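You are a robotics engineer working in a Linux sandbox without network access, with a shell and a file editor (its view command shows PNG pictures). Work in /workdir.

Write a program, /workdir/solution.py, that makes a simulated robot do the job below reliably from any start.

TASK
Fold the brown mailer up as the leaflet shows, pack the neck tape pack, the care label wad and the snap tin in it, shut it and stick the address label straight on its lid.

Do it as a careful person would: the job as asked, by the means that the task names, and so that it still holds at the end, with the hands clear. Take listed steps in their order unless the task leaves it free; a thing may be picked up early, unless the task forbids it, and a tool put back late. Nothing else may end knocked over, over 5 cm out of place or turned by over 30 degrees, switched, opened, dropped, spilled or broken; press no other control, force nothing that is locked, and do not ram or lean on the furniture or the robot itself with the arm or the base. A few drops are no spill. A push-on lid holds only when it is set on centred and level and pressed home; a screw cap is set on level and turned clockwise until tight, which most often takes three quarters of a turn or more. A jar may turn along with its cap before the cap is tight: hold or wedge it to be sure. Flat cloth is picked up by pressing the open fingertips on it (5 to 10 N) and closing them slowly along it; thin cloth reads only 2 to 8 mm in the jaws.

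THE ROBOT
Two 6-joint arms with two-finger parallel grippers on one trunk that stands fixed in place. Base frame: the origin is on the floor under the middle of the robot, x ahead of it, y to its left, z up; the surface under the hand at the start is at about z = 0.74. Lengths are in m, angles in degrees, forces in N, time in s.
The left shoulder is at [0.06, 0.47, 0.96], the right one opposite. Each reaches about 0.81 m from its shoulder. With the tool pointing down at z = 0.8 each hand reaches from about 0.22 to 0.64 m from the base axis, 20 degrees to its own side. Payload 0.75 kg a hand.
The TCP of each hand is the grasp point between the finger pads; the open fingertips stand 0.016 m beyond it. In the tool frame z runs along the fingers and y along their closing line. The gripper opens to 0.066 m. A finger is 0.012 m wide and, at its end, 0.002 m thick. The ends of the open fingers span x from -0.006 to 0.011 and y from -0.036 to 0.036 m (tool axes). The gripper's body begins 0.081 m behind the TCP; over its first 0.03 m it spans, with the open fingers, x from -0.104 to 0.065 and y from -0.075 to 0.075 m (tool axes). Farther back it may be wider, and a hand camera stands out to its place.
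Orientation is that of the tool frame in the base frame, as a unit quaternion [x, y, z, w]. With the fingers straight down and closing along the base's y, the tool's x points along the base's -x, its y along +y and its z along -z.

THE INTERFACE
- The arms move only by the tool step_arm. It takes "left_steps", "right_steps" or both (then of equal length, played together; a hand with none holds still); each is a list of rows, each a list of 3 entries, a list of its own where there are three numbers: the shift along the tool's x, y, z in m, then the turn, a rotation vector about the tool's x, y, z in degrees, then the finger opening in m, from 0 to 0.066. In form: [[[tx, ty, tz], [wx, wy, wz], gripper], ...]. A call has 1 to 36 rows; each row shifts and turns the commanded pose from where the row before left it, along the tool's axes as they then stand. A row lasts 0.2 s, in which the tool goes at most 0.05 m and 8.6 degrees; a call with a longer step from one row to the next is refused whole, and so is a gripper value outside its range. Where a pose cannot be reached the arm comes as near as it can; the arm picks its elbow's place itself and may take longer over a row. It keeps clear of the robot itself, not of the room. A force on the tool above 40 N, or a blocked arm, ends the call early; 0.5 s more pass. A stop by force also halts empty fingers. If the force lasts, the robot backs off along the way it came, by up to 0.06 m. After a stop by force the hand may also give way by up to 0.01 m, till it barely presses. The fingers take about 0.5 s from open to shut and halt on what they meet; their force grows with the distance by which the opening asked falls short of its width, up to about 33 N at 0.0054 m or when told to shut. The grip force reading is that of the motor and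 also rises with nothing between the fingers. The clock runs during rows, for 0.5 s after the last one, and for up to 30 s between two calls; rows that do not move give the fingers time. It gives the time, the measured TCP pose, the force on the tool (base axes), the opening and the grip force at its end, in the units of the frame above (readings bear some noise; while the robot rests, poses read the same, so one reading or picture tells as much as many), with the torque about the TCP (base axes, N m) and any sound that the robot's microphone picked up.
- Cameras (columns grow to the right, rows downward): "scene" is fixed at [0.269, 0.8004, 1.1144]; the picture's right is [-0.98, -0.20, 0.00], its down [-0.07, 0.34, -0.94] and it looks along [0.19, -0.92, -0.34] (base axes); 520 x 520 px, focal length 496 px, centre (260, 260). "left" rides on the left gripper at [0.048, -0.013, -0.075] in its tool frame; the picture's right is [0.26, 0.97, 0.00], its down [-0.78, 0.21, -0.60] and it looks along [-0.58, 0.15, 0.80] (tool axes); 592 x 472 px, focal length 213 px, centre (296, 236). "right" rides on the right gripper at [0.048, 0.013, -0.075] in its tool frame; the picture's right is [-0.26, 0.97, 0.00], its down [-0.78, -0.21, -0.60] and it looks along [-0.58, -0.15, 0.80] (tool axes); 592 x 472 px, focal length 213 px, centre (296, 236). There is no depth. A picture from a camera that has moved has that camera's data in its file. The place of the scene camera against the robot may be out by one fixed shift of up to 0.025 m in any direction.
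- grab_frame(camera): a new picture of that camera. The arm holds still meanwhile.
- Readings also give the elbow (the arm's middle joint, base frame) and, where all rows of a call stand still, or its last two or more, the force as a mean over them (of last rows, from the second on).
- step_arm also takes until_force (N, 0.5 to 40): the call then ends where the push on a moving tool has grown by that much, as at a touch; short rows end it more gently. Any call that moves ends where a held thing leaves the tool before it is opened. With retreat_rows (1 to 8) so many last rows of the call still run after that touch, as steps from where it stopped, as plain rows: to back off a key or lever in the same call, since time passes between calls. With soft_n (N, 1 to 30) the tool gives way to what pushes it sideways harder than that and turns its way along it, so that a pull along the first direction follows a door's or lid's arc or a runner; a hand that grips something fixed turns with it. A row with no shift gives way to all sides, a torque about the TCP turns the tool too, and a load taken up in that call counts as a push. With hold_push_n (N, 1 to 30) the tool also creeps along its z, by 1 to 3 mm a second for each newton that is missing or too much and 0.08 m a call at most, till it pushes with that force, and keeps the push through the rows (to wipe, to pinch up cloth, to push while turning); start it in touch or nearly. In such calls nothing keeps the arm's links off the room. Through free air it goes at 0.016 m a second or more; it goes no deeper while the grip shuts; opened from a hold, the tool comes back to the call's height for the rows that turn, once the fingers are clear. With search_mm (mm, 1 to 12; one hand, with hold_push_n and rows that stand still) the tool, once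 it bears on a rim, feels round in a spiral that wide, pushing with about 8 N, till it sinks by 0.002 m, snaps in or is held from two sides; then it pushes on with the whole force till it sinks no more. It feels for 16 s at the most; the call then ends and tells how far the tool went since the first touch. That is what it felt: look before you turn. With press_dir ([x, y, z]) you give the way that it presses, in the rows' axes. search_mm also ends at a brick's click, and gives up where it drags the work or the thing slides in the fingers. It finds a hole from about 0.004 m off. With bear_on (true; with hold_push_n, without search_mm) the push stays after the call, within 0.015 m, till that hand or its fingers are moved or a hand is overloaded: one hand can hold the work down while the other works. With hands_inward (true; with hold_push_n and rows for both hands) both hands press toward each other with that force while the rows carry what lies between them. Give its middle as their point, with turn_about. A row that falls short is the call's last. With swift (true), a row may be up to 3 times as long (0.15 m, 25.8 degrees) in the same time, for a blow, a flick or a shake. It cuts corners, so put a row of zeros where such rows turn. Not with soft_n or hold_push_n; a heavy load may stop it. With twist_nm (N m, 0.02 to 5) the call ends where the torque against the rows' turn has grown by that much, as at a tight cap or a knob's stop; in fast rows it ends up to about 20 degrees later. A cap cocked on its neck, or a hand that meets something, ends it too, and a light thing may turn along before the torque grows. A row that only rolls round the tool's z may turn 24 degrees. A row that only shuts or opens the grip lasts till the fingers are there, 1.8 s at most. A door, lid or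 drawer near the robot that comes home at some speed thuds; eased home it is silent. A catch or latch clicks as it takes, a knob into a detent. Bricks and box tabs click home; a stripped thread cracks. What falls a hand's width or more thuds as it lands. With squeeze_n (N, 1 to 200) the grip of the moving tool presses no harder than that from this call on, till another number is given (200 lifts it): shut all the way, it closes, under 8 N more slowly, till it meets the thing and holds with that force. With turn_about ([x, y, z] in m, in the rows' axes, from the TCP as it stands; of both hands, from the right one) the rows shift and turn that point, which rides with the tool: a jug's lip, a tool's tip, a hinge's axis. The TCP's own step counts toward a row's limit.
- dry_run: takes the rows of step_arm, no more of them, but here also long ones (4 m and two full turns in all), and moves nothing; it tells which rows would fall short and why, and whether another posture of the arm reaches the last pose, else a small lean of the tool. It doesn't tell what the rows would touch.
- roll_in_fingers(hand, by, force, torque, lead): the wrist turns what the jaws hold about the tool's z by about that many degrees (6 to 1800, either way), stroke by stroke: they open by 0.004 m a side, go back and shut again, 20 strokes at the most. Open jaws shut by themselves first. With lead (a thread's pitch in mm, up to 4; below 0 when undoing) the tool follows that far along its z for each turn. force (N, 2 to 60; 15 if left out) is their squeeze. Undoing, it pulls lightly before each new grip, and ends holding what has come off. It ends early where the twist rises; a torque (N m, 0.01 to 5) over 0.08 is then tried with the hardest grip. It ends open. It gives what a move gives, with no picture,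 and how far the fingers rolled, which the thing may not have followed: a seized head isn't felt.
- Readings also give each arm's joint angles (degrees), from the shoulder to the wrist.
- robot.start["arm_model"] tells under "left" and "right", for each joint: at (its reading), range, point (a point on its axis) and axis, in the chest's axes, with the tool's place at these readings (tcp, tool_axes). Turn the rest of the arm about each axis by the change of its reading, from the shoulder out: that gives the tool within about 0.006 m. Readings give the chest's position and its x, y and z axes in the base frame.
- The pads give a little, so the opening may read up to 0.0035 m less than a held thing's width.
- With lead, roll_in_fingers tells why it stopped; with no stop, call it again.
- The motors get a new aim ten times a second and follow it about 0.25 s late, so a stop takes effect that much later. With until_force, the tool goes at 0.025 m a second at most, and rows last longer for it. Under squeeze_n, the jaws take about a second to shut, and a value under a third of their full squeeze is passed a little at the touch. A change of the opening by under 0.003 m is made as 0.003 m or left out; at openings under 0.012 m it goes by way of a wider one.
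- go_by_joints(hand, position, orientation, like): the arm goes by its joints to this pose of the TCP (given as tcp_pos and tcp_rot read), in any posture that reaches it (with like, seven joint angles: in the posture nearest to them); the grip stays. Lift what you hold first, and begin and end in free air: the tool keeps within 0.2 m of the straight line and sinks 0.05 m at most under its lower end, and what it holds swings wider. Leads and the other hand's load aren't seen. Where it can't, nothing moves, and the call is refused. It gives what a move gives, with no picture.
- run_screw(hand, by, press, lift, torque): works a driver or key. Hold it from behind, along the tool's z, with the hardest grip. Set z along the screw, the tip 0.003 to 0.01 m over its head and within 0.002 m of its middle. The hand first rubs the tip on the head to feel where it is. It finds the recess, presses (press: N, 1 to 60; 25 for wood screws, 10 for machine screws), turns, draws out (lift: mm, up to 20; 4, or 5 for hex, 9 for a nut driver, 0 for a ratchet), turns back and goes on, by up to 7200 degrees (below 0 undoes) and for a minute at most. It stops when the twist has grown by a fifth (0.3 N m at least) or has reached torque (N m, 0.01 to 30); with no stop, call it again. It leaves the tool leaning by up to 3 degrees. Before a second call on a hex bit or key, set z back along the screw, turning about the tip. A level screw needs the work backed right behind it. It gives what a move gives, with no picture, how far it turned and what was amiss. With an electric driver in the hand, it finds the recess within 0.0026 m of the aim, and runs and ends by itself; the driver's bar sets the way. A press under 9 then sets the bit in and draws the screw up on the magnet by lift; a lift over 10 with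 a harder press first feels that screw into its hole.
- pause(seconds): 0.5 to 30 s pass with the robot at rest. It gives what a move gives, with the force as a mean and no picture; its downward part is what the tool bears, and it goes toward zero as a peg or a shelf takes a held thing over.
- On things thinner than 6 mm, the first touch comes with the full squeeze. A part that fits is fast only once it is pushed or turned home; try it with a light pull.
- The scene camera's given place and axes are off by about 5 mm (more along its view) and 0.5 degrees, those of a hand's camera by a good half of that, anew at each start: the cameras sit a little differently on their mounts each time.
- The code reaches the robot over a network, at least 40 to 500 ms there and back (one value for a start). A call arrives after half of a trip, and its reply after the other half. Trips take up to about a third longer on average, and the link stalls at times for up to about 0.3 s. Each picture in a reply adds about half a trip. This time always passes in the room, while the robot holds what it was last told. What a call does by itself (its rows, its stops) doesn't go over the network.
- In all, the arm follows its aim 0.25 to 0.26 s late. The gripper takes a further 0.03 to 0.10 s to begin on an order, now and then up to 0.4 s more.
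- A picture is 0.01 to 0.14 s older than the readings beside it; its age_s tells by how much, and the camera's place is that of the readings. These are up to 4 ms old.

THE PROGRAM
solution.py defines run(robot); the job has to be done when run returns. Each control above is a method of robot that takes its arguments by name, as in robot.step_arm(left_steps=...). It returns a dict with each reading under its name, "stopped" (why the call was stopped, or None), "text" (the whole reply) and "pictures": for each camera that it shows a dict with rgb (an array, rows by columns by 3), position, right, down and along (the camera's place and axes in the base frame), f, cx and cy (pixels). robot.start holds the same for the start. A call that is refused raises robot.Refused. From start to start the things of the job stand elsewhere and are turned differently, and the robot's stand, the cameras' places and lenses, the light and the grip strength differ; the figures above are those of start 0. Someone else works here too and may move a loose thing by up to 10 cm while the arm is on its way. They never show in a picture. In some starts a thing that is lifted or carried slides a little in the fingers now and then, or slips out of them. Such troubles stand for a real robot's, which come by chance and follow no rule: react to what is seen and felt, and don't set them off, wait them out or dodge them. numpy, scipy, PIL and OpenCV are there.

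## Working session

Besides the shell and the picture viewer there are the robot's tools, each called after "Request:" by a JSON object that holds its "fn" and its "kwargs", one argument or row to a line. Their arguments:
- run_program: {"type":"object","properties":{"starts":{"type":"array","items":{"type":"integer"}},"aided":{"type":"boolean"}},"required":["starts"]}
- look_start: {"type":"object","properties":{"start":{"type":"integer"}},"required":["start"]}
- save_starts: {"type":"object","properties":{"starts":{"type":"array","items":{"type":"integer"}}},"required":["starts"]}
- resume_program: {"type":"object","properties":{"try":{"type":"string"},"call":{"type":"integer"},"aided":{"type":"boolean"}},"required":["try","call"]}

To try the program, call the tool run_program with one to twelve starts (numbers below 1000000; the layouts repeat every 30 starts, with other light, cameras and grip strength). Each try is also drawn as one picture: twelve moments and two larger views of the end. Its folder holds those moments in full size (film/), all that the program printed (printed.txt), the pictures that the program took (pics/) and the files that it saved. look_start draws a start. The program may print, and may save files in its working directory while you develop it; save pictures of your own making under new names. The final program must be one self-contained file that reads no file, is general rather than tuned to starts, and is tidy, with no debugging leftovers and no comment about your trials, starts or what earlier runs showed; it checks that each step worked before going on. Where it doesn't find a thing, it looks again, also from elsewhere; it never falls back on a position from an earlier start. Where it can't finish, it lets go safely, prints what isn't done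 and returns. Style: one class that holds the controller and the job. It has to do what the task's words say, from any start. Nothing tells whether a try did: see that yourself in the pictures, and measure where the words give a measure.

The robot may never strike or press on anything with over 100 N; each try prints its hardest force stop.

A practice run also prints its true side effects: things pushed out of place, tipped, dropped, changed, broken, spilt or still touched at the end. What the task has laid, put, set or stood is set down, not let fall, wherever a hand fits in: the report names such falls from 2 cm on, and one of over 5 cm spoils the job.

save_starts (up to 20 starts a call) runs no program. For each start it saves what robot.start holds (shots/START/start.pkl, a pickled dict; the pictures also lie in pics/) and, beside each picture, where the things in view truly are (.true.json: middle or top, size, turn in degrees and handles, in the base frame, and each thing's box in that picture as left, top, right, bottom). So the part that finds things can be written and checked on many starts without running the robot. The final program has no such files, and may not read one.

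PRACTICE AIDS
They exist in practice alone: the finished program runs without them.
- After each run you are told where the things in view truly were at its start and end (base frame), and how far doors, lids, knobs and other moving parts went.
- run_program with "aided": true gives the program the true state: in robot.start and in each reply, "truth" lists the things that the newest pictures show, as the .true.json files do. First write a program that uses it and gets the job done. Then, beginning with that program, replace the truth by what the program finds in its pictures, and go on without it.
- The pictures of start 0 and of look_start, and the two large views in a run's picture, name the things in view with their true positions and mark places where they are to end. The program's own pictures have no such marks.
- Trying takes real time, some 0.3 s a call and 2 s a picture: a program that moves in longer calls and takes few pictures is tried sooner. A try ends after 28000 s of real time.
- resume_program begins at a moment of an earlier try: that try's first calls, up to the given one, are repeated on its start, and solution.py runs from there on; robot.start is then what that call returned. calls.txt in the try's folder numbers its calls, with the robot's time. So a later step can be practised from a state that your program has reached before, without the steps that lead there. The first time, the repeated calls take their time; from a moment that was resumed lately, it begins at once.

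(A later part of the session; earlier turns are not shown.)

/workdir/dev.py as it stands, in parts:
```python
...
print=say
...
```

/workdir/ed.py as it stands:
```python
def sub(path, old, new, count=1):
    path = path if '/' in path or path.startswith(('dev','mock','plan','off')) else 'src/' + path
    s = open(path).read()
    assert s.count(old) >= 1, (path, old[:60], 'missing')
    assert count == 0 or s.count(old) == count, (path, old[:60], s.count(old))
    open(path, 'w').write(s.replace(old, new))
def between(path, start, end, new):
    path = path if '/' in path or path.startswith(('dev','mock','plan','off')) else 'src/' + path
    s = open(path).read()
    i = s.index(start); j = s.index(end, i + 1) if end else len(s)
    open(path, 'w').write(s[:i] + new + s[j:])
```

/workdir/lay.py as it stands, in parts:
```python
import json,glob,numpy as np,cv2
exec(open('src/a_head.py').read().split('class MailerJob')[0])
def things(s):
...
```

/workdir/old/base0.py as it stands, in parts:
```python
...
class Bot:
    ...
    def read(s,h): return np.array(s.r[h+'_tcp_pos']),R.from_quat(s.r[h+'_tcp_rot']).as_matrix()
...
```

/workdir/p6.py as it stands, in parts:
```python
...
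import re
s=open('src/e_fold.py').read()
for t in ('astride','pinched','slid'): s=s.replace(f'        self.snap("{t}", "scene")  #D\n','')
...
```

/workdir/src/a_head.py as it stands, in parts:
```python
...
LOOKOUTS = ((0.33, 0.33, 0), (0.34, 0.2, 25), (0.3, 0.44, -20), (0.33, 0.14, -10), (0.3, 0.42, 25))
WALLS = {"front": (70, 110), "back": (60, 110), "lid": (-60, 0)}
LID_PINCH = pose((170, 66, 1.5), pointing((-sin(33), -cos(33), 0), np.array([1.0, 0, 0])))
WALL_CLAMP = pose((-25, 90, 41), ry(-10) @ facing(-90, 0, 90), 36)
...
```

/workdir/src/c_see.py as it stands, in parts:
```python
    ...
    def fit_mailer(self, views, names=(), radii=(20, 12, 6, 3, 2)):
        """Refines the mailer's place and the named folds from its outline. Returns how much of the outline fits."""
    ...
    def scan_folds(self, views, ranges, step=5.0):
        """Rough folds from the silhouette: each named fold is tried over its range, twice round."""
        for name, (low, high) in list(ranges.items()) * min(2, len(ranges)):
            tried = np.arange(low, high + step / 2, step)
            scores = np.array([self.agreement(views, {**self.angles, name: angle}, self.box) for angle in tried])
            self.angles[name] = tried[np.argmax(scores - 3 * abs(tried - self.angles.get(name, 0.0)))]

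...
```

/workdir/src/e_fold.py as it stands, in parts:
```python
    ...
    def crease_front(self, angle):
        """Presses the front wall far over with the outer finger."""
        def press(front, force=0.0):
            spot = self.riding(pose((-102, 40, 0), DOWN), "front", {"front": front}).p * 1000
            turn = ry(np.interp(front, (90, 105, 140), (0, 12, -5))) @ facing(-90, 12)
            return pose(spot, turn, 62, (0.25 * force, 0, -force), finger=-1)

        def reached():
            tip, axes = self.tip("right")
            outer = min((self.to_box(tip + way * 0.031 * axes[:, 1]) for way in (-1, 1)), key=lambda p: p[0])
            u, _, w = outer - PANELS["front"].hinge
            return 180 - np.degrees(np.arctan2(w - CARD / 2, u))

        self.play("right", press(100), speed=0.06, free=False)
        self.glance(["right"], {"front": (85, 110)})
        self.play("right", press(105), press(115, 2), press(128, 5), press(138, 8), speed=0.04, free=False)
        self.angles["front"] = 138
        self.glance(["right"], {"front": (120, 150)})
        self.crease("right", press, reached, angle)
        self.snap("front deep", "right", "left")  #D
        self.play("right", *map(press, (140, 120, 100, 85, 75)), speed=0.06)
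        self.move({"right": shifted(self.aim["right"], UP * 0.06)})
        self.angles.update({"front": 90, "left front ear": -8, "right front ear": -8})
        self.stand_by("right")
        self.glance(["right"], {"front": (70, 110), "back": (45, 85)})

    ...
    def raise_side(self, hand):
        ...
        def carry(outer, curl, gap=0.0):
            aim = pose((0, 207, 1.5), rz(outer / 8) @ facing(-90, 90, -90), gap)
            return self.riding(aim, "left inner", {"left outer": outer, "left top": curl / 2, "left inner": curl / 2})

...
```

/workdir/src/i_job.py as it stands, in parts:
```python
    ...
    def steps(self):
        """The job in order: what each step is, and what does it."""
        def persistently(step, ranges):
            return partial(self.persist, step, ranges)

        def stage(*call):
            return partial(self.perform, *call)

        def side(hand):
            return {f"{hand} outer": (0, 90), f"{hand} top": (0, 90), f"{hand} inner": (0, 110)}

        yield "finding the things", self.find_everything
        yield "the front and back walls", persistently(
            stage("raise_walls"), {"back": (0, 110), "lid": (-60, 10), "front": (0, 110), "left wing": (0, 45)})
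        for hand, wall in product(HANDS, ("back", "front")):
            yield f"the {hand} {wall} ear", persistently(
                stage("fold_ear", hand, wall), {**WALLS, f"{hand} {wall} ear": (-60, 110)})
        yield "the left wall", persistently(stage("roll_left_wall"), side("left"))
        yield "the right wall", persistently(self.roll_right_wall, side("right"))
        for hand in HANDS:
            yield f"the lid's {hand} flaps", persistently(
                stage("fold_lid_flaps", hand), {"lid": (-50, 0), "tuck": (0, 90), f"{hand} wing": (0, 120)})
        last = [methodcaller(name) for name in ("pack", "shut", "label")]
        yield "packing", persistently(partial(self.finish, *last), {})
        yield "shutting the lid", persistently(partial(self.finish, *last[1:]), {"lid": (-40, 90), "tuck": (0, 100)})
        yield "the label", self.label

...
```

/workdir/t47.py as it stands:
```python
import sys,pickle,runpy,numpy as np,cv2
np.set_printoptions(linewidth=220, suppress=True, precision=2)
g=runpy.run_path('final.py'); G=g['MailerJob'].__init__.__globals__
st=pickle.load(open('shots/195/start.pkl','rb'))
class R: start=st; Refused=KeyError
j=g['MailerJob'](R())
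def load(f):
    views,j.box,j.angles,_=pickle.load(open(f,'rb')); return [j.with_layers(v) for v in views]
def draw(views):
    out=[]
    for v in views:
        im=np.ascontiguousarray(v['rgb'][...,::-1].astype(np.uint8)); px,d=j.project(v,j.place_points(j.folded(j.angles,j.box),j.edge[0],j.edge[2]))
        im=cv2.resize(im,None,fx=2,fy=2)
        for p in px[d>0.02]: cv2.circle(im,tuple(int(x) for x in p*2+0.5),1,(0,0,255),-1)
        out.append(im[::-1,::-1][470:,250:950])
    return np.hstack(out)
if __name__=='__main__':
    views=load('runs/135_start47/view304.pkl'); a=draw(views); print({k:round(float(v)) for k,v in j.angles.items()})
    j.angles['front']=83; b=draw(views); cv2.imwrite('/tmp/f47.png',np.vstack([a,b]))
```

```bash
cd /workdir; cat > p136.py <<'EOF'
from ed import sub
sub('src/a_head.py','''WALLS = {"front": (70, 110), "back": (60, 110), "lid": (-60, 0)}
''','''WALLS = {"front": (70, 90), "back": (60, 110), "lid": (-60, 0)}  # a front wall that leans in does not show in the outline
''')
sub('src/e_fold.py','''{"front": (70, 110), "back": (45, 85)}''','''{"front": WALLS["front"], "back": (45, 85)}''')
sub('src/i_job.py','''"front": (0, 110), "left wing"''','''"front": (0, 90), "left wing"''')
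sub('src/i_job.py','''persistently(stage("roll_left_wall"), side("left"))''','''persistently(stage("roll_left_wall"), {**side("left"), **WALLS})''')
EOF
python p136.py; ./final.sh; cat > t47b.py <<'EOF'
from t47 import *
import glob,re
from multiprocessing import Pool
def refit(a):
    f,ear,extra=a; views=load(f); old=dict(j.angles); box=j.box.copy()
    rng={**extra,**G['WALLS'],**({ear:(40,110)} if not extra else {})}
    j.scan_folds(views,rng); s=j.fit_mailer(views,list(rng))
    return [old['front'],j.angles['front'],j.angles['back']-old['back'],j.angles[ear]-old[ear],1000*np.linalg.norm((j.box-box)[:2]),s]
jobs=[]
for f in sorted(glob.glob('runs/11[25]_*/out.txt')+glob.glob('runs/135_*/out.txt')):
    for m in re.finditer(r"\[(\d+)\] see.*\n +fit \S+ \[[^\]]*\] \{'front'[^\n]*'lid': [-\d.]+, '(\w+ \w+ ear)': [-\d.]+\}",open(f).read()):
        jobs.append((f.replace('out.txt',f'view{m[1]}.pkl'),m[2],{}))
side={"left outer":(0,90),"left top":(0,90),"left inner":(0,110)}
with Pool(4) as p:
    r=np.array(p.map(refit,jobs)); print(len(r),'min',r.min(0),'max',r.max(0)); print(r[np.argmax(r[:,0])])
    r=np.array(p.map(refit,[(f,e,side) for f,e,_ in jobs if e=='right front ear'])); print(len(r),'min',r.min(0),'max',r.max(0))
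EOF
python t47b.py
```

```text
unused: ['__init__']
undefined: set()
2084 lines, longest 130 >130: 0
108 min [86.19 86.19 -0.14 -8.65  0.    0.76] max [113.93  94.36   0.46   7.31   0.32   1.15]
[113.93  90.73  -0.05  -0.14   0.02   1.02]
27 min [87.96 87.91 -0.2   0.    0.01  0.77] max [113.93  92.19   0.19   0.     0.16   1.16]
```

```bash
cd /workdir; python t195.py final.py | tail -2; cp final.py final_136.py; cp -r src src_bak_136; cp final.py solution.py; grep -n "#D\|self.say\|self.snap\|open(" solution.py; diff final_131.py solution.py | grep -c '^>'
```

```text
[('left', np.float64(11.5)), ('right', np.float64(12.2))]
21 {'left', 'right'}
22
```

Request:
{"fn": "run_program", "kwargs": {
  "starts": [211,213,216,219,220,221,222,224,225,227,230,233]
}}

```text
start 211: the program ran to its end; ended at 1402 s after 648 calls; force stops 0; side effects: none; picture: runs/136_start211/film.png
truly, at the start (base frame, m): brown mailer middle [0.312, 0.146, 0.741], turned -114.0 degrees; neck tape pack middle [0.315, 0.462, 0.756], turned 74.0 degrees; brown mailer inside top [0.315, 0.145, 0.743], turned -114.0 degrees; care label wad middle [0.449, 0.43, 0.757], turned 81.0 degrees; snap tin middle [0.385, 0.449, 0.757], turned 77.0 degrees; address label middle [0.401, -0.204, 0.816], turned -92.0 degrees; brown mailer right outer wall middle [0.261, 0.032, 0.741], turned to -0.0 degrees (shut 90.0, open 0.0); brown mailer right wall top middle [0.246, 0.0, 0.741], turned to 0.0 degrees (shut 90.0, open 0.0); brown mailer right back ear middle [0.344, 0.006, 0.741], turned to 0.0 degrees (shut 90.0, open 0.0); brown mailer right inner wall middle [0.232, -0.031, 0.741], turned to 0.0 degrees (shut 90.0, open 0.0); trim board middle [0.381, 0.446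, 0.744], turned 77.0 degrees; brown mailer right front ear middle [0.186, 0.077, 0.741], turned to -0.0 degrees (shut 90.0, open 0.0); brown mailer back wall middle [0.392, 0.111, 0.741], turned to -0.0 degrees (shut 90.0, open 0.0); brown mailer right lid wing middle [0.428, -0.021, 0.741], turned to 0.0 degrees (shut 90.0, open 0.0); brown mailer left inner wall middle [0.391, 0.324, 0.741], turned to 0.0 degrees (shut 90.0, open 0.0); brown mailer front wall middle [0.231, 0.182, 0.741], turned to 0.0 degrees (shut 90.0, open 0.0)
truly, at the end (base frame, m): address label middle [0.349, 0.047, 0.804], turned -85.0 degrees; brown mailer left wall top middle [0.341, 0.138, 0.805], turned to 88.7 degrees (shut 90.0, open 0.0); brown mailer right wall top middle [0.358, -0.042, 0.804], turned to 94.0 degrees (shut 90.0, open 0.0); brown mailer left outer wall middle [0.34, 0.141, 0.773], turned to 89.6 degrees (shut 90.0, open 0.0); brown mailer right outer wall middle [0.358, -0.045, 0.773], turned to 89.6 degrees (shut 90.0, open 0.0); brown mailer left lid wing middle [0.343, 0.128, 0.779], turned to 94.2 degrees (shut 90.0, open 0.0); brown mailer left inner wall middle [0.341, 0.134, 0.774], turned to 90.7 degrees (shut 90.0, open 0.0); brown mailer right lid wing middle [0.358, -0.031, 0.779], turned to 95.6 degrees (shut 90.0, open 0.0); brown mailer right inner wall middle [0.357, -0.038, 0.773], turned to 85.3 degrees (shut 90.0, open 0.0); label feeder middle [0.462, -0.206, 0.777], turned -93.0 degrees; brown mailer lid middle [0.35, 0.048, 0.802], turned to 91.5 degrees (shut 90.0, open 0.0); brown mailer front wall middle [0.293, 0.043, 0.773], turned to 89.4 degrees (shut 90.0, open 0.0); brown mailer tuck flap middle [0.296, 0.043, 0.772], turned to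 88.1 degrees (shut 90.0, open 0.0); brown mailer back wall middle [0.405, 0.054, 0.773], turned to 90.9 degrees (shut 90.0, open 0.0); trim board middle [0.381, 0.446, 0.744], turned 77.0 degrees; pressing cloth middle [0.47, -0.409, 0.762], its own corners [[0.421, -0.491, 0.75], [0.524, -0.483, 0.748], [0.528, -0.334, 0.767], [0.391, -0.345, 0.796]], 35% lying open
truly, parts that move: brown mailer right outer wall turns from 90 (shut) to 0 (open) degrees: -0 at the start, -2.8 to 90.4 on the way, 89.6 at the end; brown mailer right wall top turns from 90 (shut) to 0 (open) degrees: 0 at the start, -1.3 to 98.1 on the way, 94 at the end; brown mailer right back ear turns from 90 (shut) to 0 (open) degrees: 0 at the start, -43 to 145.9 on the way, 89.5 at the end; brown mailer right inner wall turns from 90 (shut) to 0 (open) degrees: 0 at the start, 0 to 113.1 on the way, 85.3 at the end; brown mailer right front ear turns from 90 (shut) to 0 (open) degrees: -0 at the start, -54.4 to 141.2 on the way, 89.5 at the end; brown mailer back wall turns from 90 (shut) to 0 (open) degrees: -0 at the start, -0 to 163.1 on the way, 90.9 at the end; brown mailer right lid wing turns from 90 (shut) to 0 (open) degrees: 0 at the start, 0 to 160.2 on the way, 95.6 at the end; brown mailer left inner wall turns from 90 (shut) to 0 (open) degrees: 0 at the start, -0.4 to 111.9 on the way, 90.7 at the end
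The mailer is folded, packed, shut and labelled.

start 213: the program ran to its end; ended at 1428 s after 681 calls; force stops 0; side effects: none; picture: runs/136_start213/film.png
truly, at the start (base frame, m): brown mailer middle [0.351, 0.088, 0.741], turned -71.0 degrees; neck tape pack middle [0.496, 0.459, 0.756], turned 2.0 degrees; brown mailer inside top [0.354, 0.09, 0.743], turned -71.0 degrees; care label wad middle [0.508, 0.322, 0.757], turned 9.0 degrees; snap tin middle [0.506, 0.389, 0.757], turned 5.0 degrees; address label middle [0.362, -0.22, 0.816], turned -67.0 degrees; brown mailer front wall middle [0.268, 0.06, 0.741], turned to 0.0 degrees (shut 90.0, open 0.0); brown mailer right front ear middle [0.307, -0.049, 0.741], turned to -0.0 degrees (shut 90.0, open 0.0); brown mailer right outer wall middle [0.392, -0.03, 0.741], turned to -0.0 degrees (shut 90.0, open 0.0); brown mailer right wall top middle [0.403, -0.063, 0.741], turned to 0.0 degrees (shut 90.0, open 0.0); brown mailer left front ear middle [0.231, 0.168, 0.741], turned to -0.0 degrees (shut 90.0, open 0.0); brown mailer right inner wall middle [0.415, -0.095, 0.741], turned to 0.0 degrees (shut 90.0, open 0.0); trim board middle [0.502, 0.392, 0.744], turned 5.0 degrees; brown mailer back wall middle [0.434, 0.117, 0.741], turned to -0.0 degrees (shut 90.0, open 0.0); brown mailer right back ear middle [0.47, 0.008, 0.741], turned to 0.0 degrees (shut 90.0, open 0.0); brown mailer left outer wall middle [0.31, 0.206, 0.741], turned to -0.0 degrees (shut 90.0, open 0.0)
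truly, at the end (base frame, m): address label middle [0.36, 0.079, 0.804], turned -81.0 degrees; brown mailer left wall top middle [0.343, 0.165, 0.805], turned to 88.3 degrees (shut 90.0, open 0.0); brown mailer right wall top middle [0.375, -0.013, 0.805], turned to 90.0 degrees (shut 90.0, open 0.0); label feeder middle [0.418, -0.195, 0.777], turned -68.0 degrees; brown mailer left outer wall middle [0.343, 0.168, 0.773], turned to 89.6 degrees (shut 90.0, open 0.0); brown mailer left inner wall middle [0.344, 0.161, 0.774], turned to 91.1 degrees (shut 90.0, open 0.0); brown mailer left lid wing middle [0.346, 0.155, 0.779], turned to 95.4 degrees (shut 90.0, open 0.0); brown mailer right outer wall middle [0.376, -0.016, 0.773], turned to 89.6 degrees (shut 90.0, open 0.0); brown mailer right lid wing middle [0.374, -0.002, 0.779], turned to 95.3 degrees (shut 90.0, open 0.0); brown mailer right inner wall middle [0.375, -0.009, 0.774], turned to 89.4 degrees (shut 90.0, open 0.0); brown mailer lid middle [0.36, 0.076, 0.802], turned to 91.4 degrees (shut 90.0, open 0.0); brown mailer front wall middle [0.303, 0.066, 0.773], turned to 89.4 degrees (shut 90.0, open 0.0); brown mailer tuck flap middle [0.306, 0.067, 0.772], turned to 88.2 degrees (shut 90.0, open 0.0); brown mailer back wall middle [0.414, 0.086, 0.773], turned to 91.0 degrees (shut 90.0, open 0.0); trim board middle [0.502, 0.392, 0.744], turned 5.0 degrees; pressing cloth middle [0.471, -0.408, 0.762], its own corners [[0.421, -0.491, 0.75], [0.525, -0.483, 0.748], [0.528, -0.334, 0.767], [0.392, -0.345, 0.796]], 35% lying open
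truly, parts that move: brown mailer front wall turns from 90 (shut) to 0 (open) degrees: 0 at the start, 0 to 149.7 on the way, 89.4 at the end; brown mailer right front ear turns from 90 (shut) to 0 (open) degrees: -0 at the start, -31.7 to 145.4 on the way, 89.5 at the end; brown mailer right outer wall turns from 90 (shut) to 0 (open) degrees: -0 at the start, -0.6 to 90.4 on the way, 89.6 at the end; brown mailer right wall top turns from 90 (shut) to 0 (open) degrees: 0 at the start, -1.1 to 90 on the way, 90 at the end; brown mailer left front ear turns from 90 (shut) to 0 (open) degrees: -0 at the start, -12.9 to 144.4 on the way, 89.5 at the end; brown mailer right inner wall turns from 90 (shut) to 0 (open) degrees: 0 at the start, 0 to 111.9 on the way, 89.4 at the end; brown mailer back wall turns from 90 (shut) to 0 (open) degrees: -0 at the start, -0 to 162.9 on the way, 91 at the end; brown mailer right back ear turns from 90 (shut) to 0 (open) degrees: 0 at the start, -42.8 to 143.9 on the way, 89.5 at the end
The mailer is folded, packed, shut and labelled.

start 216: the program ran to its end; ended at 1452 s after 763 calls; force stops 0; side effects: none; picture: runs/136_start216/film.png
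truly, at the start (base frame, m): brown mailer middle [0.31, -0.037, 0.741], turned -93.0 degrees; neck tape pack middle [0.535, 0.304, 0.756], turned -97.0 degrees; brown mailer inside top [0.314, -0.037, 0.743], turned -93.0 degrees; care label wad middle [0.397, 0.313, 0.757], turned -90.0 degrees; snap tin middle [0.464, 0.304, 0.757], turned -94.0 degrees; address label middle [0.4, -0.252, 0.816], turned -110.0 degrees; brown mailer back wall middle [0.398, -0.041, 0.741], turned to -0.0 degrees (shut 90.0, open 0.0); brown mailer right back ear middle [0.392, -0.156, 0.741], turned to 0.0 degrees (shut 90.0, open 0.0); brown mailer right outer wall middle [0.305, -0.162, 0.741], turned to -0.0 degrees (shut 90.0, open 0.0); brown mailer front wall middle [0.223, -0.033, 0.741], turned to 0.0 degrees (shut 90.0, open 0.0); brown mailer lid middle [0.485, -0.045, 0.741], turned to -0.0 degrees (shut 90.0, open 0.0); brown mailer right wall top middle [0.303, -0.197, 0.741], turned to 0.0 degrees (shut 90.0, open 0.0); brown mailer left back ear middle [0.402, 0.074, 0.741], turned to 0.0 degrees (shut 90.0, open 0.0); brown mailer right lid wing middle [0.48, -0.15, 0.741], turned to 0.0 degrees (shut 90.0, open 0.0); brown mailer right front ear middle [0.218, -0.148, 0.741], turned to -0.0 degrees (shut 90.0, open 0.0); brown mailer left outer wall middle [0.316, 0.088, 0.741], turned to -0.0 degrees (shut 90.0, open 0.0)
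truly, at the end (base frame, m): address label middle [0.346, 0.034, 0.804], turned -88.0 degrees; brown mailer left wall top middle [0.342, 0.125, 0.805], turned to 88.4 degrees (shut 90.0, open 0.0); brown mailer right wall top middle [0.353, -0.055, 0.804], turned to 90.8 degrees (shut 90.0, open 0.0); brown mailer left outer wall middle [0.342, 0.129, 0.773], turned to 89.6 degrees (shut 90.0, open 0.0); brown mailer right outer wall middle [0.354, -0.058, 0.773], turned to 89.6 degrees (shut 90.0, open 0.0); brown mailer left inner wall middle [0.342, 0.121, 0.774], turned to 91.0 degrees (shut 90.0, open 0.0); brown mailer left lid wing middle [0.344, 0.114, 0.779], turned to 96.8 degrees (shut 90.0, open 0.0); brown mailer right lid wing middle [0.354, -0.044, 0.779], turned to 97.1 degrees (shut 90.0, open 0.0); brown mailer right inner wall middle [0.353, -0.051, 0.773], turned to 88.5 degrees (shut 90.0, open 0.0); label feeder middle [0.457, -0.272, 0.777], turned -110.0 degrees; brown mailer lid middle [0.348, 0.035, 0.802], turned to 91.5 degrees (shut 90.0, open 0.0); brown mailer front wall middle [0.291, 0.032, 0.773], turned to 89.4 degrees (shut 90.0, open 0.0); brown mailer tuck flap middle [0.294, 0.032, 0.772], turned to 88.1 degrees (shut 90.0, open 0.0); trim board middle [0.482, 0.312, 0.744], turned -91.0 degrees; brown mailer back wall middle [0.404, 0.039, 0.773], turned to 90.9 degrees (shut 90.0, open 0.0); pressing cloth middle [0.47, -0.509, 0.762], its own corners [[0.421, -0.591, 0.75], [0.524, -0.583, 0.748], [0.528, -0.434, 0.767], [0.391, -0.445, 0.796]], 35% lying open
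truly, parts that move: brown mailer back wall turns from 90 (shut) to 0 (open) degrees: -0 at the start, -0 to 163 on the way, 90.9 at the end; brown mailer right back ear turns from 90 (shut) to 0 (open) degrees: 0 at the start, -42 to 145.5 on the way, 89.5 at the end; brown mailer right outer wall turns from 90 (shut) to 0 (open) degrees: -0 at the start, -0.2 to 90.4 on the way, 89.6 at the end; brown mailer front wall turns from 90 (shut) to 0 (open) degrees: 0 at the start, 0 to 153.2 on the way, 89.4 at the end; brown mailer lid turns from 90 (shut) to 0 (open) degrees: -0 at the start, -57.2 to 91.5 on the way, 91.5 at the end; brown mailer right wall top turns from 90 (shut) to 0 (open) degrees: 0 at the start, -0.7 to 97.9 on the way, 90.8 at the end; brown mailer left back ear turns from 90 (shut) to 0 (open) degrees: 0 at the start, -78.8 to 146.6 on the way, 89.5 at the end; brown mailer right lid wing turns from 90 (shut) to 0 (open) degrees: 0 at the start, 0 to 162.9 on the way, 97.1 at the end
The mailer is folded, packed, shut and labelled.

start 219: the program ran to its end; ended at 1671 s after 664 calls; force stops 0; side effects: none; picture: runs/136_start219/film.png
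truly, at the start (base frame, m): brown mailer middle [0.392, 0.172, 0.741], turned -65.0 degrees; neck tape pack middle [0.551, 0.43, 0.756], turned -117.0 degrees; brown mailer inside top [0.395, 0.174, 0.743], turned -65.0 degrees; care label wad middle [0.425, 0.487, 0.757], turned -110.0 degrees; snap tin middle [0.485, 0.455, 0.757], turned -114.0 degrees; address label middle [0.415, -0.206, 0.816], turned -69.0 degrees; brown mailer right front ear middle [0.362, 0.031, 0.741], turned to -0.0 degrees (shut 90.0, open 0.0); brown mailer front wall middle [0.312, 0.135, 0.741], turned to 0.0 degrees (shut 90.0, open 0.0); brown mailer right outer wall middle [0.444, 0.059, 0.741], turned to -0.0 degrees (shut 90.0, open 0.0); brown mailer right wall top middle [0.459, 0.027, 0.741], turned to 0.0 degrees (shut 90.0, open 0.0); brown mailer right inner wall middle [0.474, -0.004, 0.741], turned to 0.0 degrees (shut 90.0, open 0.0); brown mailer left front ear middle [0.264, 0.24, 0.741], turned to -0.0 degrees (shut 90.0, open 0.0); brown mailer right back ear middle [0.519, 0.105, 0.741], turned to 0.0 degrees (shut 90.0, open 0.0); label feeder middle [0.472, -0.184, 0.777], turned -69.0 degrees; brown mailer left inner wall middle [0.309, 0.348, 0.741], turned to 0.0 degrees (shut 90.0, open 0.0); brown mailer back wall middle [0.471, 0.21, 0.741], turned to -0.0 degrees (shut 90.0, open 0.0)
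truly, at the end (base frame, m): address label middle [0.336, 0.033, 0.804], turned -85.0 degrees; brown mailer left wall top middle [0.33, 0.124, 0.805], turned to 89.0 degrees (shut 90.0, open 0.0); brown mailer right wall top middle [0.347, -0.056, 0.805], turned to 88.9 degrees (shut 90.0, open 0.0); brown mailer left outer wall middle [0.329, 0.127, 0.773], turned to 89.6 degrees (shut 90.0, open 0.0); brown mailer left lid wing middle [0.331, 0.114, 0.779], turned to 94.8 degrees (shut 90.0, open 0.0); brown mailer left inner wall middle [0.33, 0.12, 0.774], turned to 90.4 degrees (shut 90.0, open 0.0); brown mailer right outer wall middle [0.347, -0.059, 0.773], turned to 89.6 degrees (shut 90.0, open 0.0); brown mailer right lid wing middle [0.347, -0.046, 0.779], turned to 94.5 degrees (shut 90.0, open 0.0); brown mailer right inner wall middle [0.346, -0.052, 0.774], turned to 90.5 degrees (shut 90.0, open 0.0); label feeder middle [0.472, -0.183, 0.777], turned -69.0 degrees; brown mailer lid middle [0.338, 0.034, 0.802], turned to 91.2 degrees (shut 90.0, open 0.0); brown mailer front wall middle [0.281, 0.028, 0.773], turned to 89.2 degrees (shut 90.0, open 0.0); brown mailer tuck flap middle [0.284, 0.029, 0.772], turned to 88.3 degrees (shut 90.0, open 0.0); brown mailer back wall middle [0.394, 0.039, 0.773], turned to 91.2 degrees (shut 90.0, open 0.0); trim board middle [0.489, 0.458, 0.744], turned -114.0 degrees; pressing cloth middle [0.52, -0.409, 0.762], its own corners [[0.471, -0.491, 0.75], [0.574, -0.483, 0.748], [0.578, -0.334, 0.767], [0.441, -0.345, 0.796]], 35% lying open
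truly, parts that move: brown mailer right front ear turns from 90 (shut) to 0 (open) degrees: -0 at the start, -42.7 to 145.2 on the way, 89.5 at the end; brown mailer front wall turns from 90 (shut) to 0 (open) degrees: 0 at the start, 0 to 152 on the way, 89.2 at the end; brown mailer right outer wall turns from 90 (shut) to 0 (open) degrees: -0 at the start, -1.8 to 90.4 on the way, 89.6 at the end; brown mailer right wall top turns from 90 (shut) to 0 (open) degrees: 0 at the start, -1.5 to 98 on the way, 88.9 at the end; brown mailer right inner wall turns from 90 (shut) to 0 (open) degrees: 0 at the start, 0 to 113.4 on the way, 90.5 at the end; brown mailer left front ear turns from 90 (shut) to 0 (open) degrees: -0 at the start, -19.8 to 141 on the way, 89.5 at the end; brown mailer right back ear turns from 90 (shut) to 0 (open) degrees: 0 at the start, -45.2 to 144.6 on the way, 89.5 at the end; brown mailer left inner wall turns from 90 (shut) to 0 (open) degrees: 0 at the start, -0.1 to 113.5 on the way, 90.4 at the end
The mailer is folded, packed, shut and labelled.

start 220: the program ran to its end; ended at 1267 s after 631 calls; force stops 0; side effects: none; picture: runs/136_start220/film.png
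truly, at the start (base frame, m): brown mailer middle [0.319, 0.017, 0.741], turned -99.0 degrees; neck tape pack middle [0.433, 0.306, 0.756], turned 135.0 degrees; brown mailer inside top [0.323, 0.017, 0.743], turned -99.0 degrees; care label wad middle [0.525, 0.408, 0.757], turned 142.0 degrees; snap tin middle [0.477, 0.361, 0.757], turned 138.0 degrees; address label middle [0.386, -0.215, 0.816], turned -121.0 degrees; brown mailer right back ear middle [0.387, -0.109, 0.741], turned to 0.0 degrees (shut 90.0, open 0.0); brown mailer right outer wall middle [0.3, -0.106, 0.741], turned to -0.0 degrees (shut 90.0, open 0.0); brown mailer back wall middle [0.406, 0.004, 0.741], turned to -0.0 degrees (shut 90.0, open 0.0); brown mailer right wall top middle [0.295, -0.141, 0.741], turned to 0.0 degrees (shut 90.0, open 0.0); brown mailer right inner wall middle [0.29, -0.175, 0.741], turned to 0.0 degrees (shut 90.0, open 0.0); brown mailer right front ear middle [0.216, -0.083, 0.741], turned to -0.0 degrees (shut 90.0, open 0.0); brown mailer right lid wing middle [0.476, -0.113, 0.741], turned to 0.0 degrees (shut 90.0, open 0.0); trim board middle [0.478, 0.356, 0.744], turned 138.0 degrees; brown mailer front wall middle [0.232, 0.03, 0.741], turned to 0.0 degrees (shut 90.0, open 0.0); brown mailer lid middle [0.491, -0.009, 0.741], turned to -0.0 degrees (shut 90.0, open 0.0)
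truly, at the end (base frame, m): address label middle [0.359, 0.055, 0.804], turned -81.0 degrees; brown mailer right wall top middle [0.379, -0.036, 0.804], turned to 93.6 degrees (shut 90.0, open 0.0); brown mailer left wall top middle [0.346, 0.141, 0.805], turned to 89.3 degrees (shut 90.0, open 0.0); brown mailer right outer wall middle [0.379, -0.04, 0.773], turned to 89.6 degrees (shut 90.0, open 0.0); brown mailer right lid wing middle [0.378, -0.026, 0.779], turned to 95.8 degrees (shut 90.0, open 0.0); brown mailer right inner wall middle [0.378, -0.033, 0.773], turned to 85.7 degrees (shut 90.0, open 0.0); brown mailer left outer wall middle [0.345, 0.144, 0.773], turned to 89.6 degrees (shut 90.0, open 0.0); brown mailer left inner wall middle [0.346, 0.137, 0.774], turned to 90.1 degrees (shut 90.0, open 0.0); brown mailer left lid wing middle [0.348, 0.131, 0.779], turned to 94.3 degrees (shut 90.0, open 0.0); label feeder middle [0.438, -0.246, 0.777], turned -122.0 degrees; brown mailer lid middle [0.362, 0.052, 0.802], turned to 91.3 degrees (shut 90.0, open 0.0); brown mailer front wall middle [0.306, 0.042, 0.773], turned to 89.3 degrees (shut 90.0, open 0.0); brown mailer tuck flap middle [0.309, 0.042, 0.772], turned to 88.3 degrees (shut 90.0, open 0.0); brown mailer back wall middle [0.417, 0.063, 0.773], turned to 91.1 degrees (shut 90.0, open 0.0); trim board middle [0.478, 0.356, 0.744], turned 138.0 degrees; pressing cloth middle [0.47, -0.459, 0.762], its own corners [[0.421, -0.541, 0.75], [0.524, -0.533, 0.748], [0.528, -0.384, 0.767], [0.391, -0.395, 0.796]], 35% lying open
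truly, parts that move: brown mailer right back ear turns from 90 (shut) to 0 (open) degrees: 0 at the start, -43.2 to 144.5 on the way, 89.5 at the end; brown mailer right outer wall turns from 90 (shut) to 0 (open) degrees: -0 at the start, -0 to 90.4 on the way, 89.6 at the end; brown mailer back wall turns from 90 (shut) to 0 (open) degrees: -0 at the start, -0 to 163.3 on the way, 91.1 at the end; brown mailer right wall top turns from 90 (shut) to 0 (open) degrees: 0 at the start, -1 to 98.1 on the way, 93.6 at the end; brown mailer right inner wall turns from 90 (shut) to 0 (open) degrees: 0 at the start, -0.1 to 116.3 on the way, 85.7 at the end; brown mailer right front ear turns from 90 (shut) to 0 (open) degrees: -0 at the start, -55.1 to 146.3 on the way, 89.5 at the end; brown mailer right lid wing turns from 90 (shut) to 0 (open) degrees: 0 at the start, 0 to 161.1 on the way, 95.8 at the end; brown mailer front wall turns from 90 (shut) to 0 (open) degrees: 0 at the start, 0 to 155.4 on the way, 89.3 at the end
The mailer is folded, packed, shut and labelled.

start 221: the program ran to its end; ended at 1613 s after 681 calls; force stops 0; side effects: none; picture: runs/136_start221/film.png
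truly, at the start (base frame, m): brown mailer middle [0.353, 0.158, 0.741], turned -60.0 degrees; neck tape pack middle [0.31, 0.507, 0.756], turned 52.0 degrees; brown mailer inside top [0.356, 0.16, 0.743], turned -60.0 degrees; care label wad middle [0.423, 0.427, 0.757], turned 59.0 degrees; snap tin middle [0.371, 0.469, 0.757], turned 55.0 degrees; address label middle [0.352, -0.208, 0.816], turned -97.0 degrees; brown mailer right front ear middle [0.336, 0.015, 0.741], turned to -0.0 degrees (shut 90.0, open 0.0); brown mailer front wall middle [0.277, 0.114, 0.741], turned to 0.0 degrees (shut 90.0, open 0.0); brown mailer right outer wall middle [0.416, 0.05, 0.741], turned to -0.0 degrees (shut 90.0, open 0.0); brown mailer right wall top middle [0.433, 0.02, 0.741], turned to 0.0 degrees (shut 90.0, open 0.0); trim board middle [0.366, 0.467, 0.744], turned 55.0 degrees; brown mailer right inner wall middle [0.451, -0.009, 0.741], turned to 0.0 degrees (shut 90.0, open 0.0); brown mailer left front ear middle [0.22, 0.213, 0.741], turned to -0.0 degrees (shut 90.0, open 0.0); brown mailer left back ear middle [0.369, 0.301, 0.741], turned to 0.0 degrees (shut 90.0, open 0.0); brown mailer left lid wing middle [0.45, 0.337, 0.741], turned to 0.0 degrees (shut 90.0, open 0.0); brown mailer left inner wall middle [0.254, 0.325, 0.741], turned to 0.0 degrees (shut 90.0, open 0.0)
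truly, at the end (base frame, m): address label middle [0.378, 0.078, 0.804], turned -81.0 degrees; brown mailer left wall top middle [0.366, 0.165, 0.805], turned to 88.0 degrees (shut 90.0, open 0.0); brown mailer right wall top middle [0.396, -0.013, 0.804], turned to 91.8 degrees (shut 90.0, open 0.0); label feeder middle [0.412, -0.215, 0.777], turned -98.0 degrees; brown mailer left outer wall middle [0.365, 0.168, 0.773], turned to 89.6 degrees (shut 90.0, open 0.0); brown mailer left lid wing middle [0.368, 0.156, 0.779], turned to 92.8 degrees (shut 90.0, open 0.0); brown mailer left inner wall middle [0.367, 0.161, 0.774], turned to 91.4 degrees (shut 90.0, open 0.0); brown mailer right outer wall middle [0.397, -0.016, 0.773], turned to 89.6 degrees (shut 90.0, open 0.0); brown mailer right lid wing middle [0.395, -0.002, 0.779], turned to 96.2 degrees (shut 90.0, open 0.0); brown mailer right inner wall middle [0.396, -0.009, 0.773], turned to 87.6 degrees (shut 90.0, open 0.0); brown mailer lid middle [0.381, 0.076, 0.802], turned to 91.3 degrees (shut 90.0, open 0.0); brown mailer front wall middle [0.325, 0.066, 0.773], turned to 89.3 degrees (shut 90.0, open 0.0); brown mailer tuck flap middle [0.328, 0.067, 0.772], turned to 88.3 degrees (shut 90.0, open 0.0); brown mailer back wall middle [0.436, 0.085, 0.773], turned to 91.1 degrees (shut 90.0, open 0.0); trim board middle [0.366, 0.467, 0.744], turned 55.0 degrees; pressing cloth middle [0.47, -0.409, 0.762], its own corners [[0.421, -0.491, 0.75], [0.524, -0.483, 0.748], [0.528, -0.334, 0.767], [0.391, -0.345, 0.796]], 35% lying open
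truly, parts that move: brown mailer right front ear turns from 90 (shut) to 0 (open) degrees: -0 at the start, -70.3 to 143.4 on the way, 89.5 at the end; brown mailer front wall turns from 90 (shut) to 0 (open) degrees: 0 at the start, 0 to 160.5 on the way, 89.3 at the end; brown mailer right outer wall turns from 90 (shut) to 0 (open) degrees: -0 at the start, -1.3 to 90.3 on the way, 89.6 at the end; brown mailer right wall top turns from 90 (shut) to 0 (open) degrees: 0 at the start, -0.1 to 98.2 on the way, 91.8 at the end; brown mailer right inner wall turns from 90 (shut) to 0 (open) degrees: 0 at the start, 0 to 114.2 on the way, 87.6 at the end; brown mailer left front ear turns from 90 (shut) to 0 (open) degrees: -0 at the start, -35.5 to 145.9 on the way, 89.5 at the end; brown mailer left back ear turns from 90 (shut) to 0 (open) degrees: 0 at the start, -78.8 to 146.3 on the way, 89.5 at the end; brown mailer left lid wing turns from 90 (shut) to 0 (open) degrees: 0 at the start, 0 to 159.2 on the way, 92.8 at the end
The mailer is folded, packed, shut and labelled.

start 222: the program ran to its end; ended at 1420 s after 656 calls; force stops 1, the hardest at 40 N; side effects: none; picture: runs/136_start222/film.png
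truly, at the start (base frame, m): brown mailer middle [0.319, 0.144, 0.741], turned -128.0 degrees; neck tape pack middle [0.52, 0.379, 0.756], turned -165.0 degrees; brown mailer inside top [0.322, 0.142, 0.743], turned -128.0 degrees; care label wad middle [0.478, 0.51, 0.757], turned -158.0 degrees; snap tin middle [0.495, 0.445, 0.757], turned -162.0 degrees; address label middle [0.374, -0.208, 0.816], turned -57.0 degrees; brown mailer right outer wall middle [0.243, 0.046, 0.741], turned to -0.0 degrees (shut 90.0, open 0.0); brown mailer right back ear middle [0.317, 0.001, 0.741], turned to 0.0 degrees (shut 90.0, open 0.0); brown mailer right wall top middle [0.221, 0.018, 0.741], turned to 0.0 degrees (shut 90.0, open 0.0); brown mailer right inner wall middle [0.2, -0.009, 0.741], turned to 0.0 degrees (shut 90.0, open 0.0); brown mailer back wall middle [0.389, 0.091, 0.741], turned to -0.0 degrees (shut 90.0, open 0.0); brown mailer right front ear middle [0.18, 0.107, 0.741], turned to -0.0 degrees (shut 90.0, open 0.0); brown mailer right lid wing middle [0.393, -0.046, 0.741], turned to 0.0 degrees (shut 90.0, open 0.0); brown mailer front wall middle [0.25, 0.198, 0.741], turned to 0.0 degrees (shut 90.0, open 0.0); brown mailer lid middle [0.457, 0.038, 0.741], turned to -0.0 degrees (shut 90.0, open 0.0); brown mailer left back ear middle [0.458, 0.182, 0.741], turned to 0.0 degrees (shut 90.0, open 0.0)
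truly, at the end (base frame, m): address label middle [0.35, 0.092, 0.804], turned -81.0 degrees; brown mailer left wall top middle [0.338, 0.18, 0.805], turned to 88.2 degrees (shut 90.0, open 0.0); brown mailer right wall top middle [0.367, 0.002, 0.804], turned to 93.7 degrees (shut 90.0, open 0.0); label feeder middle [0.424, -0.174, 0.777], turned -57.0 degrees; brown mailer left outer wall middle [0.338, 0.184, 0.773], turned to 89.6 degrees (shut 90.0, open 0.0); brown mailer right outer wall middle [0.367, -0.001, 0.773], turned to 89.6 degrees (shut 90.0, open 0.0); brown mailer left lid wing middle [0.341, 0.171, 0.779], turned to 94.1 degrees (shut 90.0, open 0.0); brown mailer left inner wall middle [0.339, 0.177, 0.774], turned to 91.1 degrees (shut 90.0, open 0.0); brown mailer right lid wing middle [0.366, 0.011, 0.779], turned to 90.6 degrees (shut 90.0, open 0.0); brown mailer right inner wall middle [0.366, 0.006, 0.773], turned to 85.6 degrees (shut 90.0, open 0.0); brown mailer lid middle [0.353, 0.091, 0.802], turned to 91.4 degrees (shut 90.0, open 0.0); brown mailer front wall middle [0.296, 0.082, 0.773], turned to 89.4 degrees (shut 90.0, open 0.0); brown mailer tuck flap middle [0.299, 0.083, 0.772], turned to 88.2 degrees (shut 90.0, open 0.0); brown mailer back wall middle [0.408, 0.1, 0.773], turned to 91.0 degrees (shut 90.0, open 0.0); trim board middle [0.5, 0.444, 0.744], turned -162.0 degrees; pressing cloth middle [0.47, -0.409, 0.762], its own corners [[0.421, -0.491, 0.75], [0.524, -0.483, 0.748], [0.528, -0.334, 0.767], [0.391, -0.345, 0.796]], 35% lying open
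truly, parts that move: brown mailer right outer wall turns from 90 (shut) to 0 (open) degrees: -0 at the start, -0.7 to 90.4 on the way, 89.6 at the end; brown mailer right back ear turns from 90 (shut) to 0 (open) degrees: 0 at the start, -45.2 to 145.6 on the way, 89.5 at the end; brown mailer right wall top turns from 90 (shut) to 0 (open) degrees: 0 at the start, -1.3 to 98.2 on the way, 93.7 at the end; brown mailer right inner wall turns from 90 (shut) to 0 (open) degrees: 0 at the start, -0.1 to 110.5 on the way, 85.6 at the end; brown mailer back wall turns from 90 (shut) to 0 (open) degrees: -0 at the start, -0 to 163.1 on the way, 91 at the end; brown mailer right front ear turns from 90 (shut) to 0 (open) degrees: -0 at the start, -61.6 to 141.3 on the way, 89.5 at the end; brown mailer right lid wing turns from 90 (shut) to 0 (open) degrees: 0 at the start, 0 to 159.4 on the way, 90.6 at the end; brown mailer front wall turns from 90 (shut) to 0 (open) degrees: 0 at the start, 0 to 156.9 on the way, 89.4 at the end
The mailer is folded, packed, shut and labelled.

start 224: the program ran to its end; ended at 1489 s after 656 calls; force stops 0; side effects: none; picture: runs/136_start224/film.png
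truly, at the start (base frame, m): brown mailer middle [0.308, 0.073, 0.741], turned -100.0 degrees; neck tape pack middle [0.298, 0.396, 0.756], turned 105.0 degrees; brown mailer inside top [0.312, 0.072, 0.743], turned -100.0 degrees; care label wad middle [0.429, 0.439, 0.757], turned 112.0 degrees; snap tin middle [0.364, 0.422, 0.757], turned 108.0 degrees; address label middle [0.407, -0.193, 0.816], turned -117.0 degrees; brown mailer front wall middle [0.221, 0.088, 0.741], turned to 0.0 degrees (shut 90.0, open 0.0); brown mailer right outer wall middle [0.286, -0.05, 0.741], turned to -0.0 degrees (shut 90.0, open 0.0); brown mailer back wall middle [0.394, 0.057, 0.741], turned to -0.0 degrees (shut 90.0, open 0.0); brown mailer right front ear middle [0.202, -0.025, 0.741], turned to -0.0 degrees (shut 90.0, open 0.0); trim board middle [0.363, 0.417, 0.744], turned 108.0 degrees; brown mailer right wall top middle [0.279, -0.085, 0.741], turned to 0.0 degrees (shut 90.0, open 0.0); brown mailer right back ear middle [0.373, -0.056, 0.741], turned to 0.0 degrees (shut 90.0, open 0.0); brown mailer left outer wall middle [0.33, 0.196, 0.741], turned to -0.0 degrees (shut 90.0, open 0.0); brown mailer left front ear middle [0.243, 0.201, 0.741], turned to -0.0 degrees (shut 90.0, open 0.0); brown mailer right inner wall middle [0.273, -0.118, 0.741], turned to 0.0 degrees (shut 90.0, open 0.0)
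truly, at the end (base frame, m): address label middle [0.335, 0.034, 0.804], turned -86.0 degrees; brown mailer right wall top middle [0.344, -0.056, 0.805], turned to 90.3 degrees (shut 90.0, open 0.0); brown mailer left wall top middle [0.332, 0.124, 0.805], turned to 86.6 degrees (shut 90.0, open 0.0); brown mailer right outer wall middle [0.345, -0.06, 0.773], turned to 89.6 degrees (shut 90.0, open 0.0); brown mailer right lid wing middle [0.345, -0.047, 0.779], turned to 92.7 degrees (shut 90.0, open 0.0); brown mailer right inner wall middle [0.344, -0.052, 0.773], turned to 89.0 degrees (shut 90.0, open 0.0); brown mailer left outer wall middle [0.332, 0.127, 0.773], turned to 89.6 degrees (shut 90.0, open 0.0); brown mailer left inner wall middle [0.332, 0.12, 0.774], turned to 92.7 degrees (shut 90.0, open 0.0); brown mailer left lid wing middle [0.334, 0.113, 0.779], turned to 95.8 degrees (shut 90.0, open 0.0); label feeder middle [0.461, -0.221, 0.777], turned -117.0 degrees; brown mailer lid middle [0.339, 0.034, 0.802], turned to 91.4 degrees (shut 90.0, open 0.0); brown mailer front wall middle [0.282, 0.03, 0.773], turned to 89.3 degrees (shut 90.0, open 0.0); brown mailer tuck flap middle [0.285, 0.03, 0.772], turned to 88.2 degrees (shut 90.0, open 0.0); brown mailer back wall middle [0.394, 0.037, 0.773], turned to 91.0 degrees (shut 90.0, open 0.0); trim board middle [0.362, 0.417, 0.744], turned 108.0 degrees; pressing cloth middle [0.47, -0.459, 0.762], its own corners [[0.421, -0.541, 0.75], [0.524, -0.533, 0.748], [0.528, -0.384, 0.767], [0.391, -0.395, 0.796]], 35% lying open
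truly, parts that move: brown mailer front wall turns from 90 (shut) to 0 (open) degrees: 0 at the start, 0 to 160.9 on the way, 89.3 at the end; brown mailer right outer wall turns from 90 (shut) to 0 (open) degrees: -0 at the start, -0.2 to 90.3 on the way, 89.6 at the end; brown mailer back wall turns from 90 (shut) to 0 (open) degrees: -0 at the start, -0 to 163 on the way, 91 at the end; brown mailer right front ear turns from 90 (shut) to 0 (open) degrees: -0 at the start, -71.2 to 140.9 on the way, 89.5 at the end; brown mailer right wall top turns from 90 (shut) to 0 (open) degrees: 0 at the start, -0.6 to 98.3 on the way, 90.3 at the end; brown mailer right back ear turns from 90 (shut) to 0 (open) degrees: 0 at the start, -43 to 145.6 on the way, 89.5 at the end; brown mailer left outer wall turns from 90 (shut) to 0 (open) degrees: -0 at the start, -0.5 to 90.4 on the way, 89.6 at the end; brown mailer left front ear turns from 90 (shut) to 0 (open) degrees: -0 at the start, -35.6 to 146.4 on the way, 89.5 at the end
The mailer is folded, packed, shut and labelled.

start 225: the program ran to its end; ended at 1407 s after 657 calls; force stops 0; side effects: none; picture: runs/136_start225/film.png
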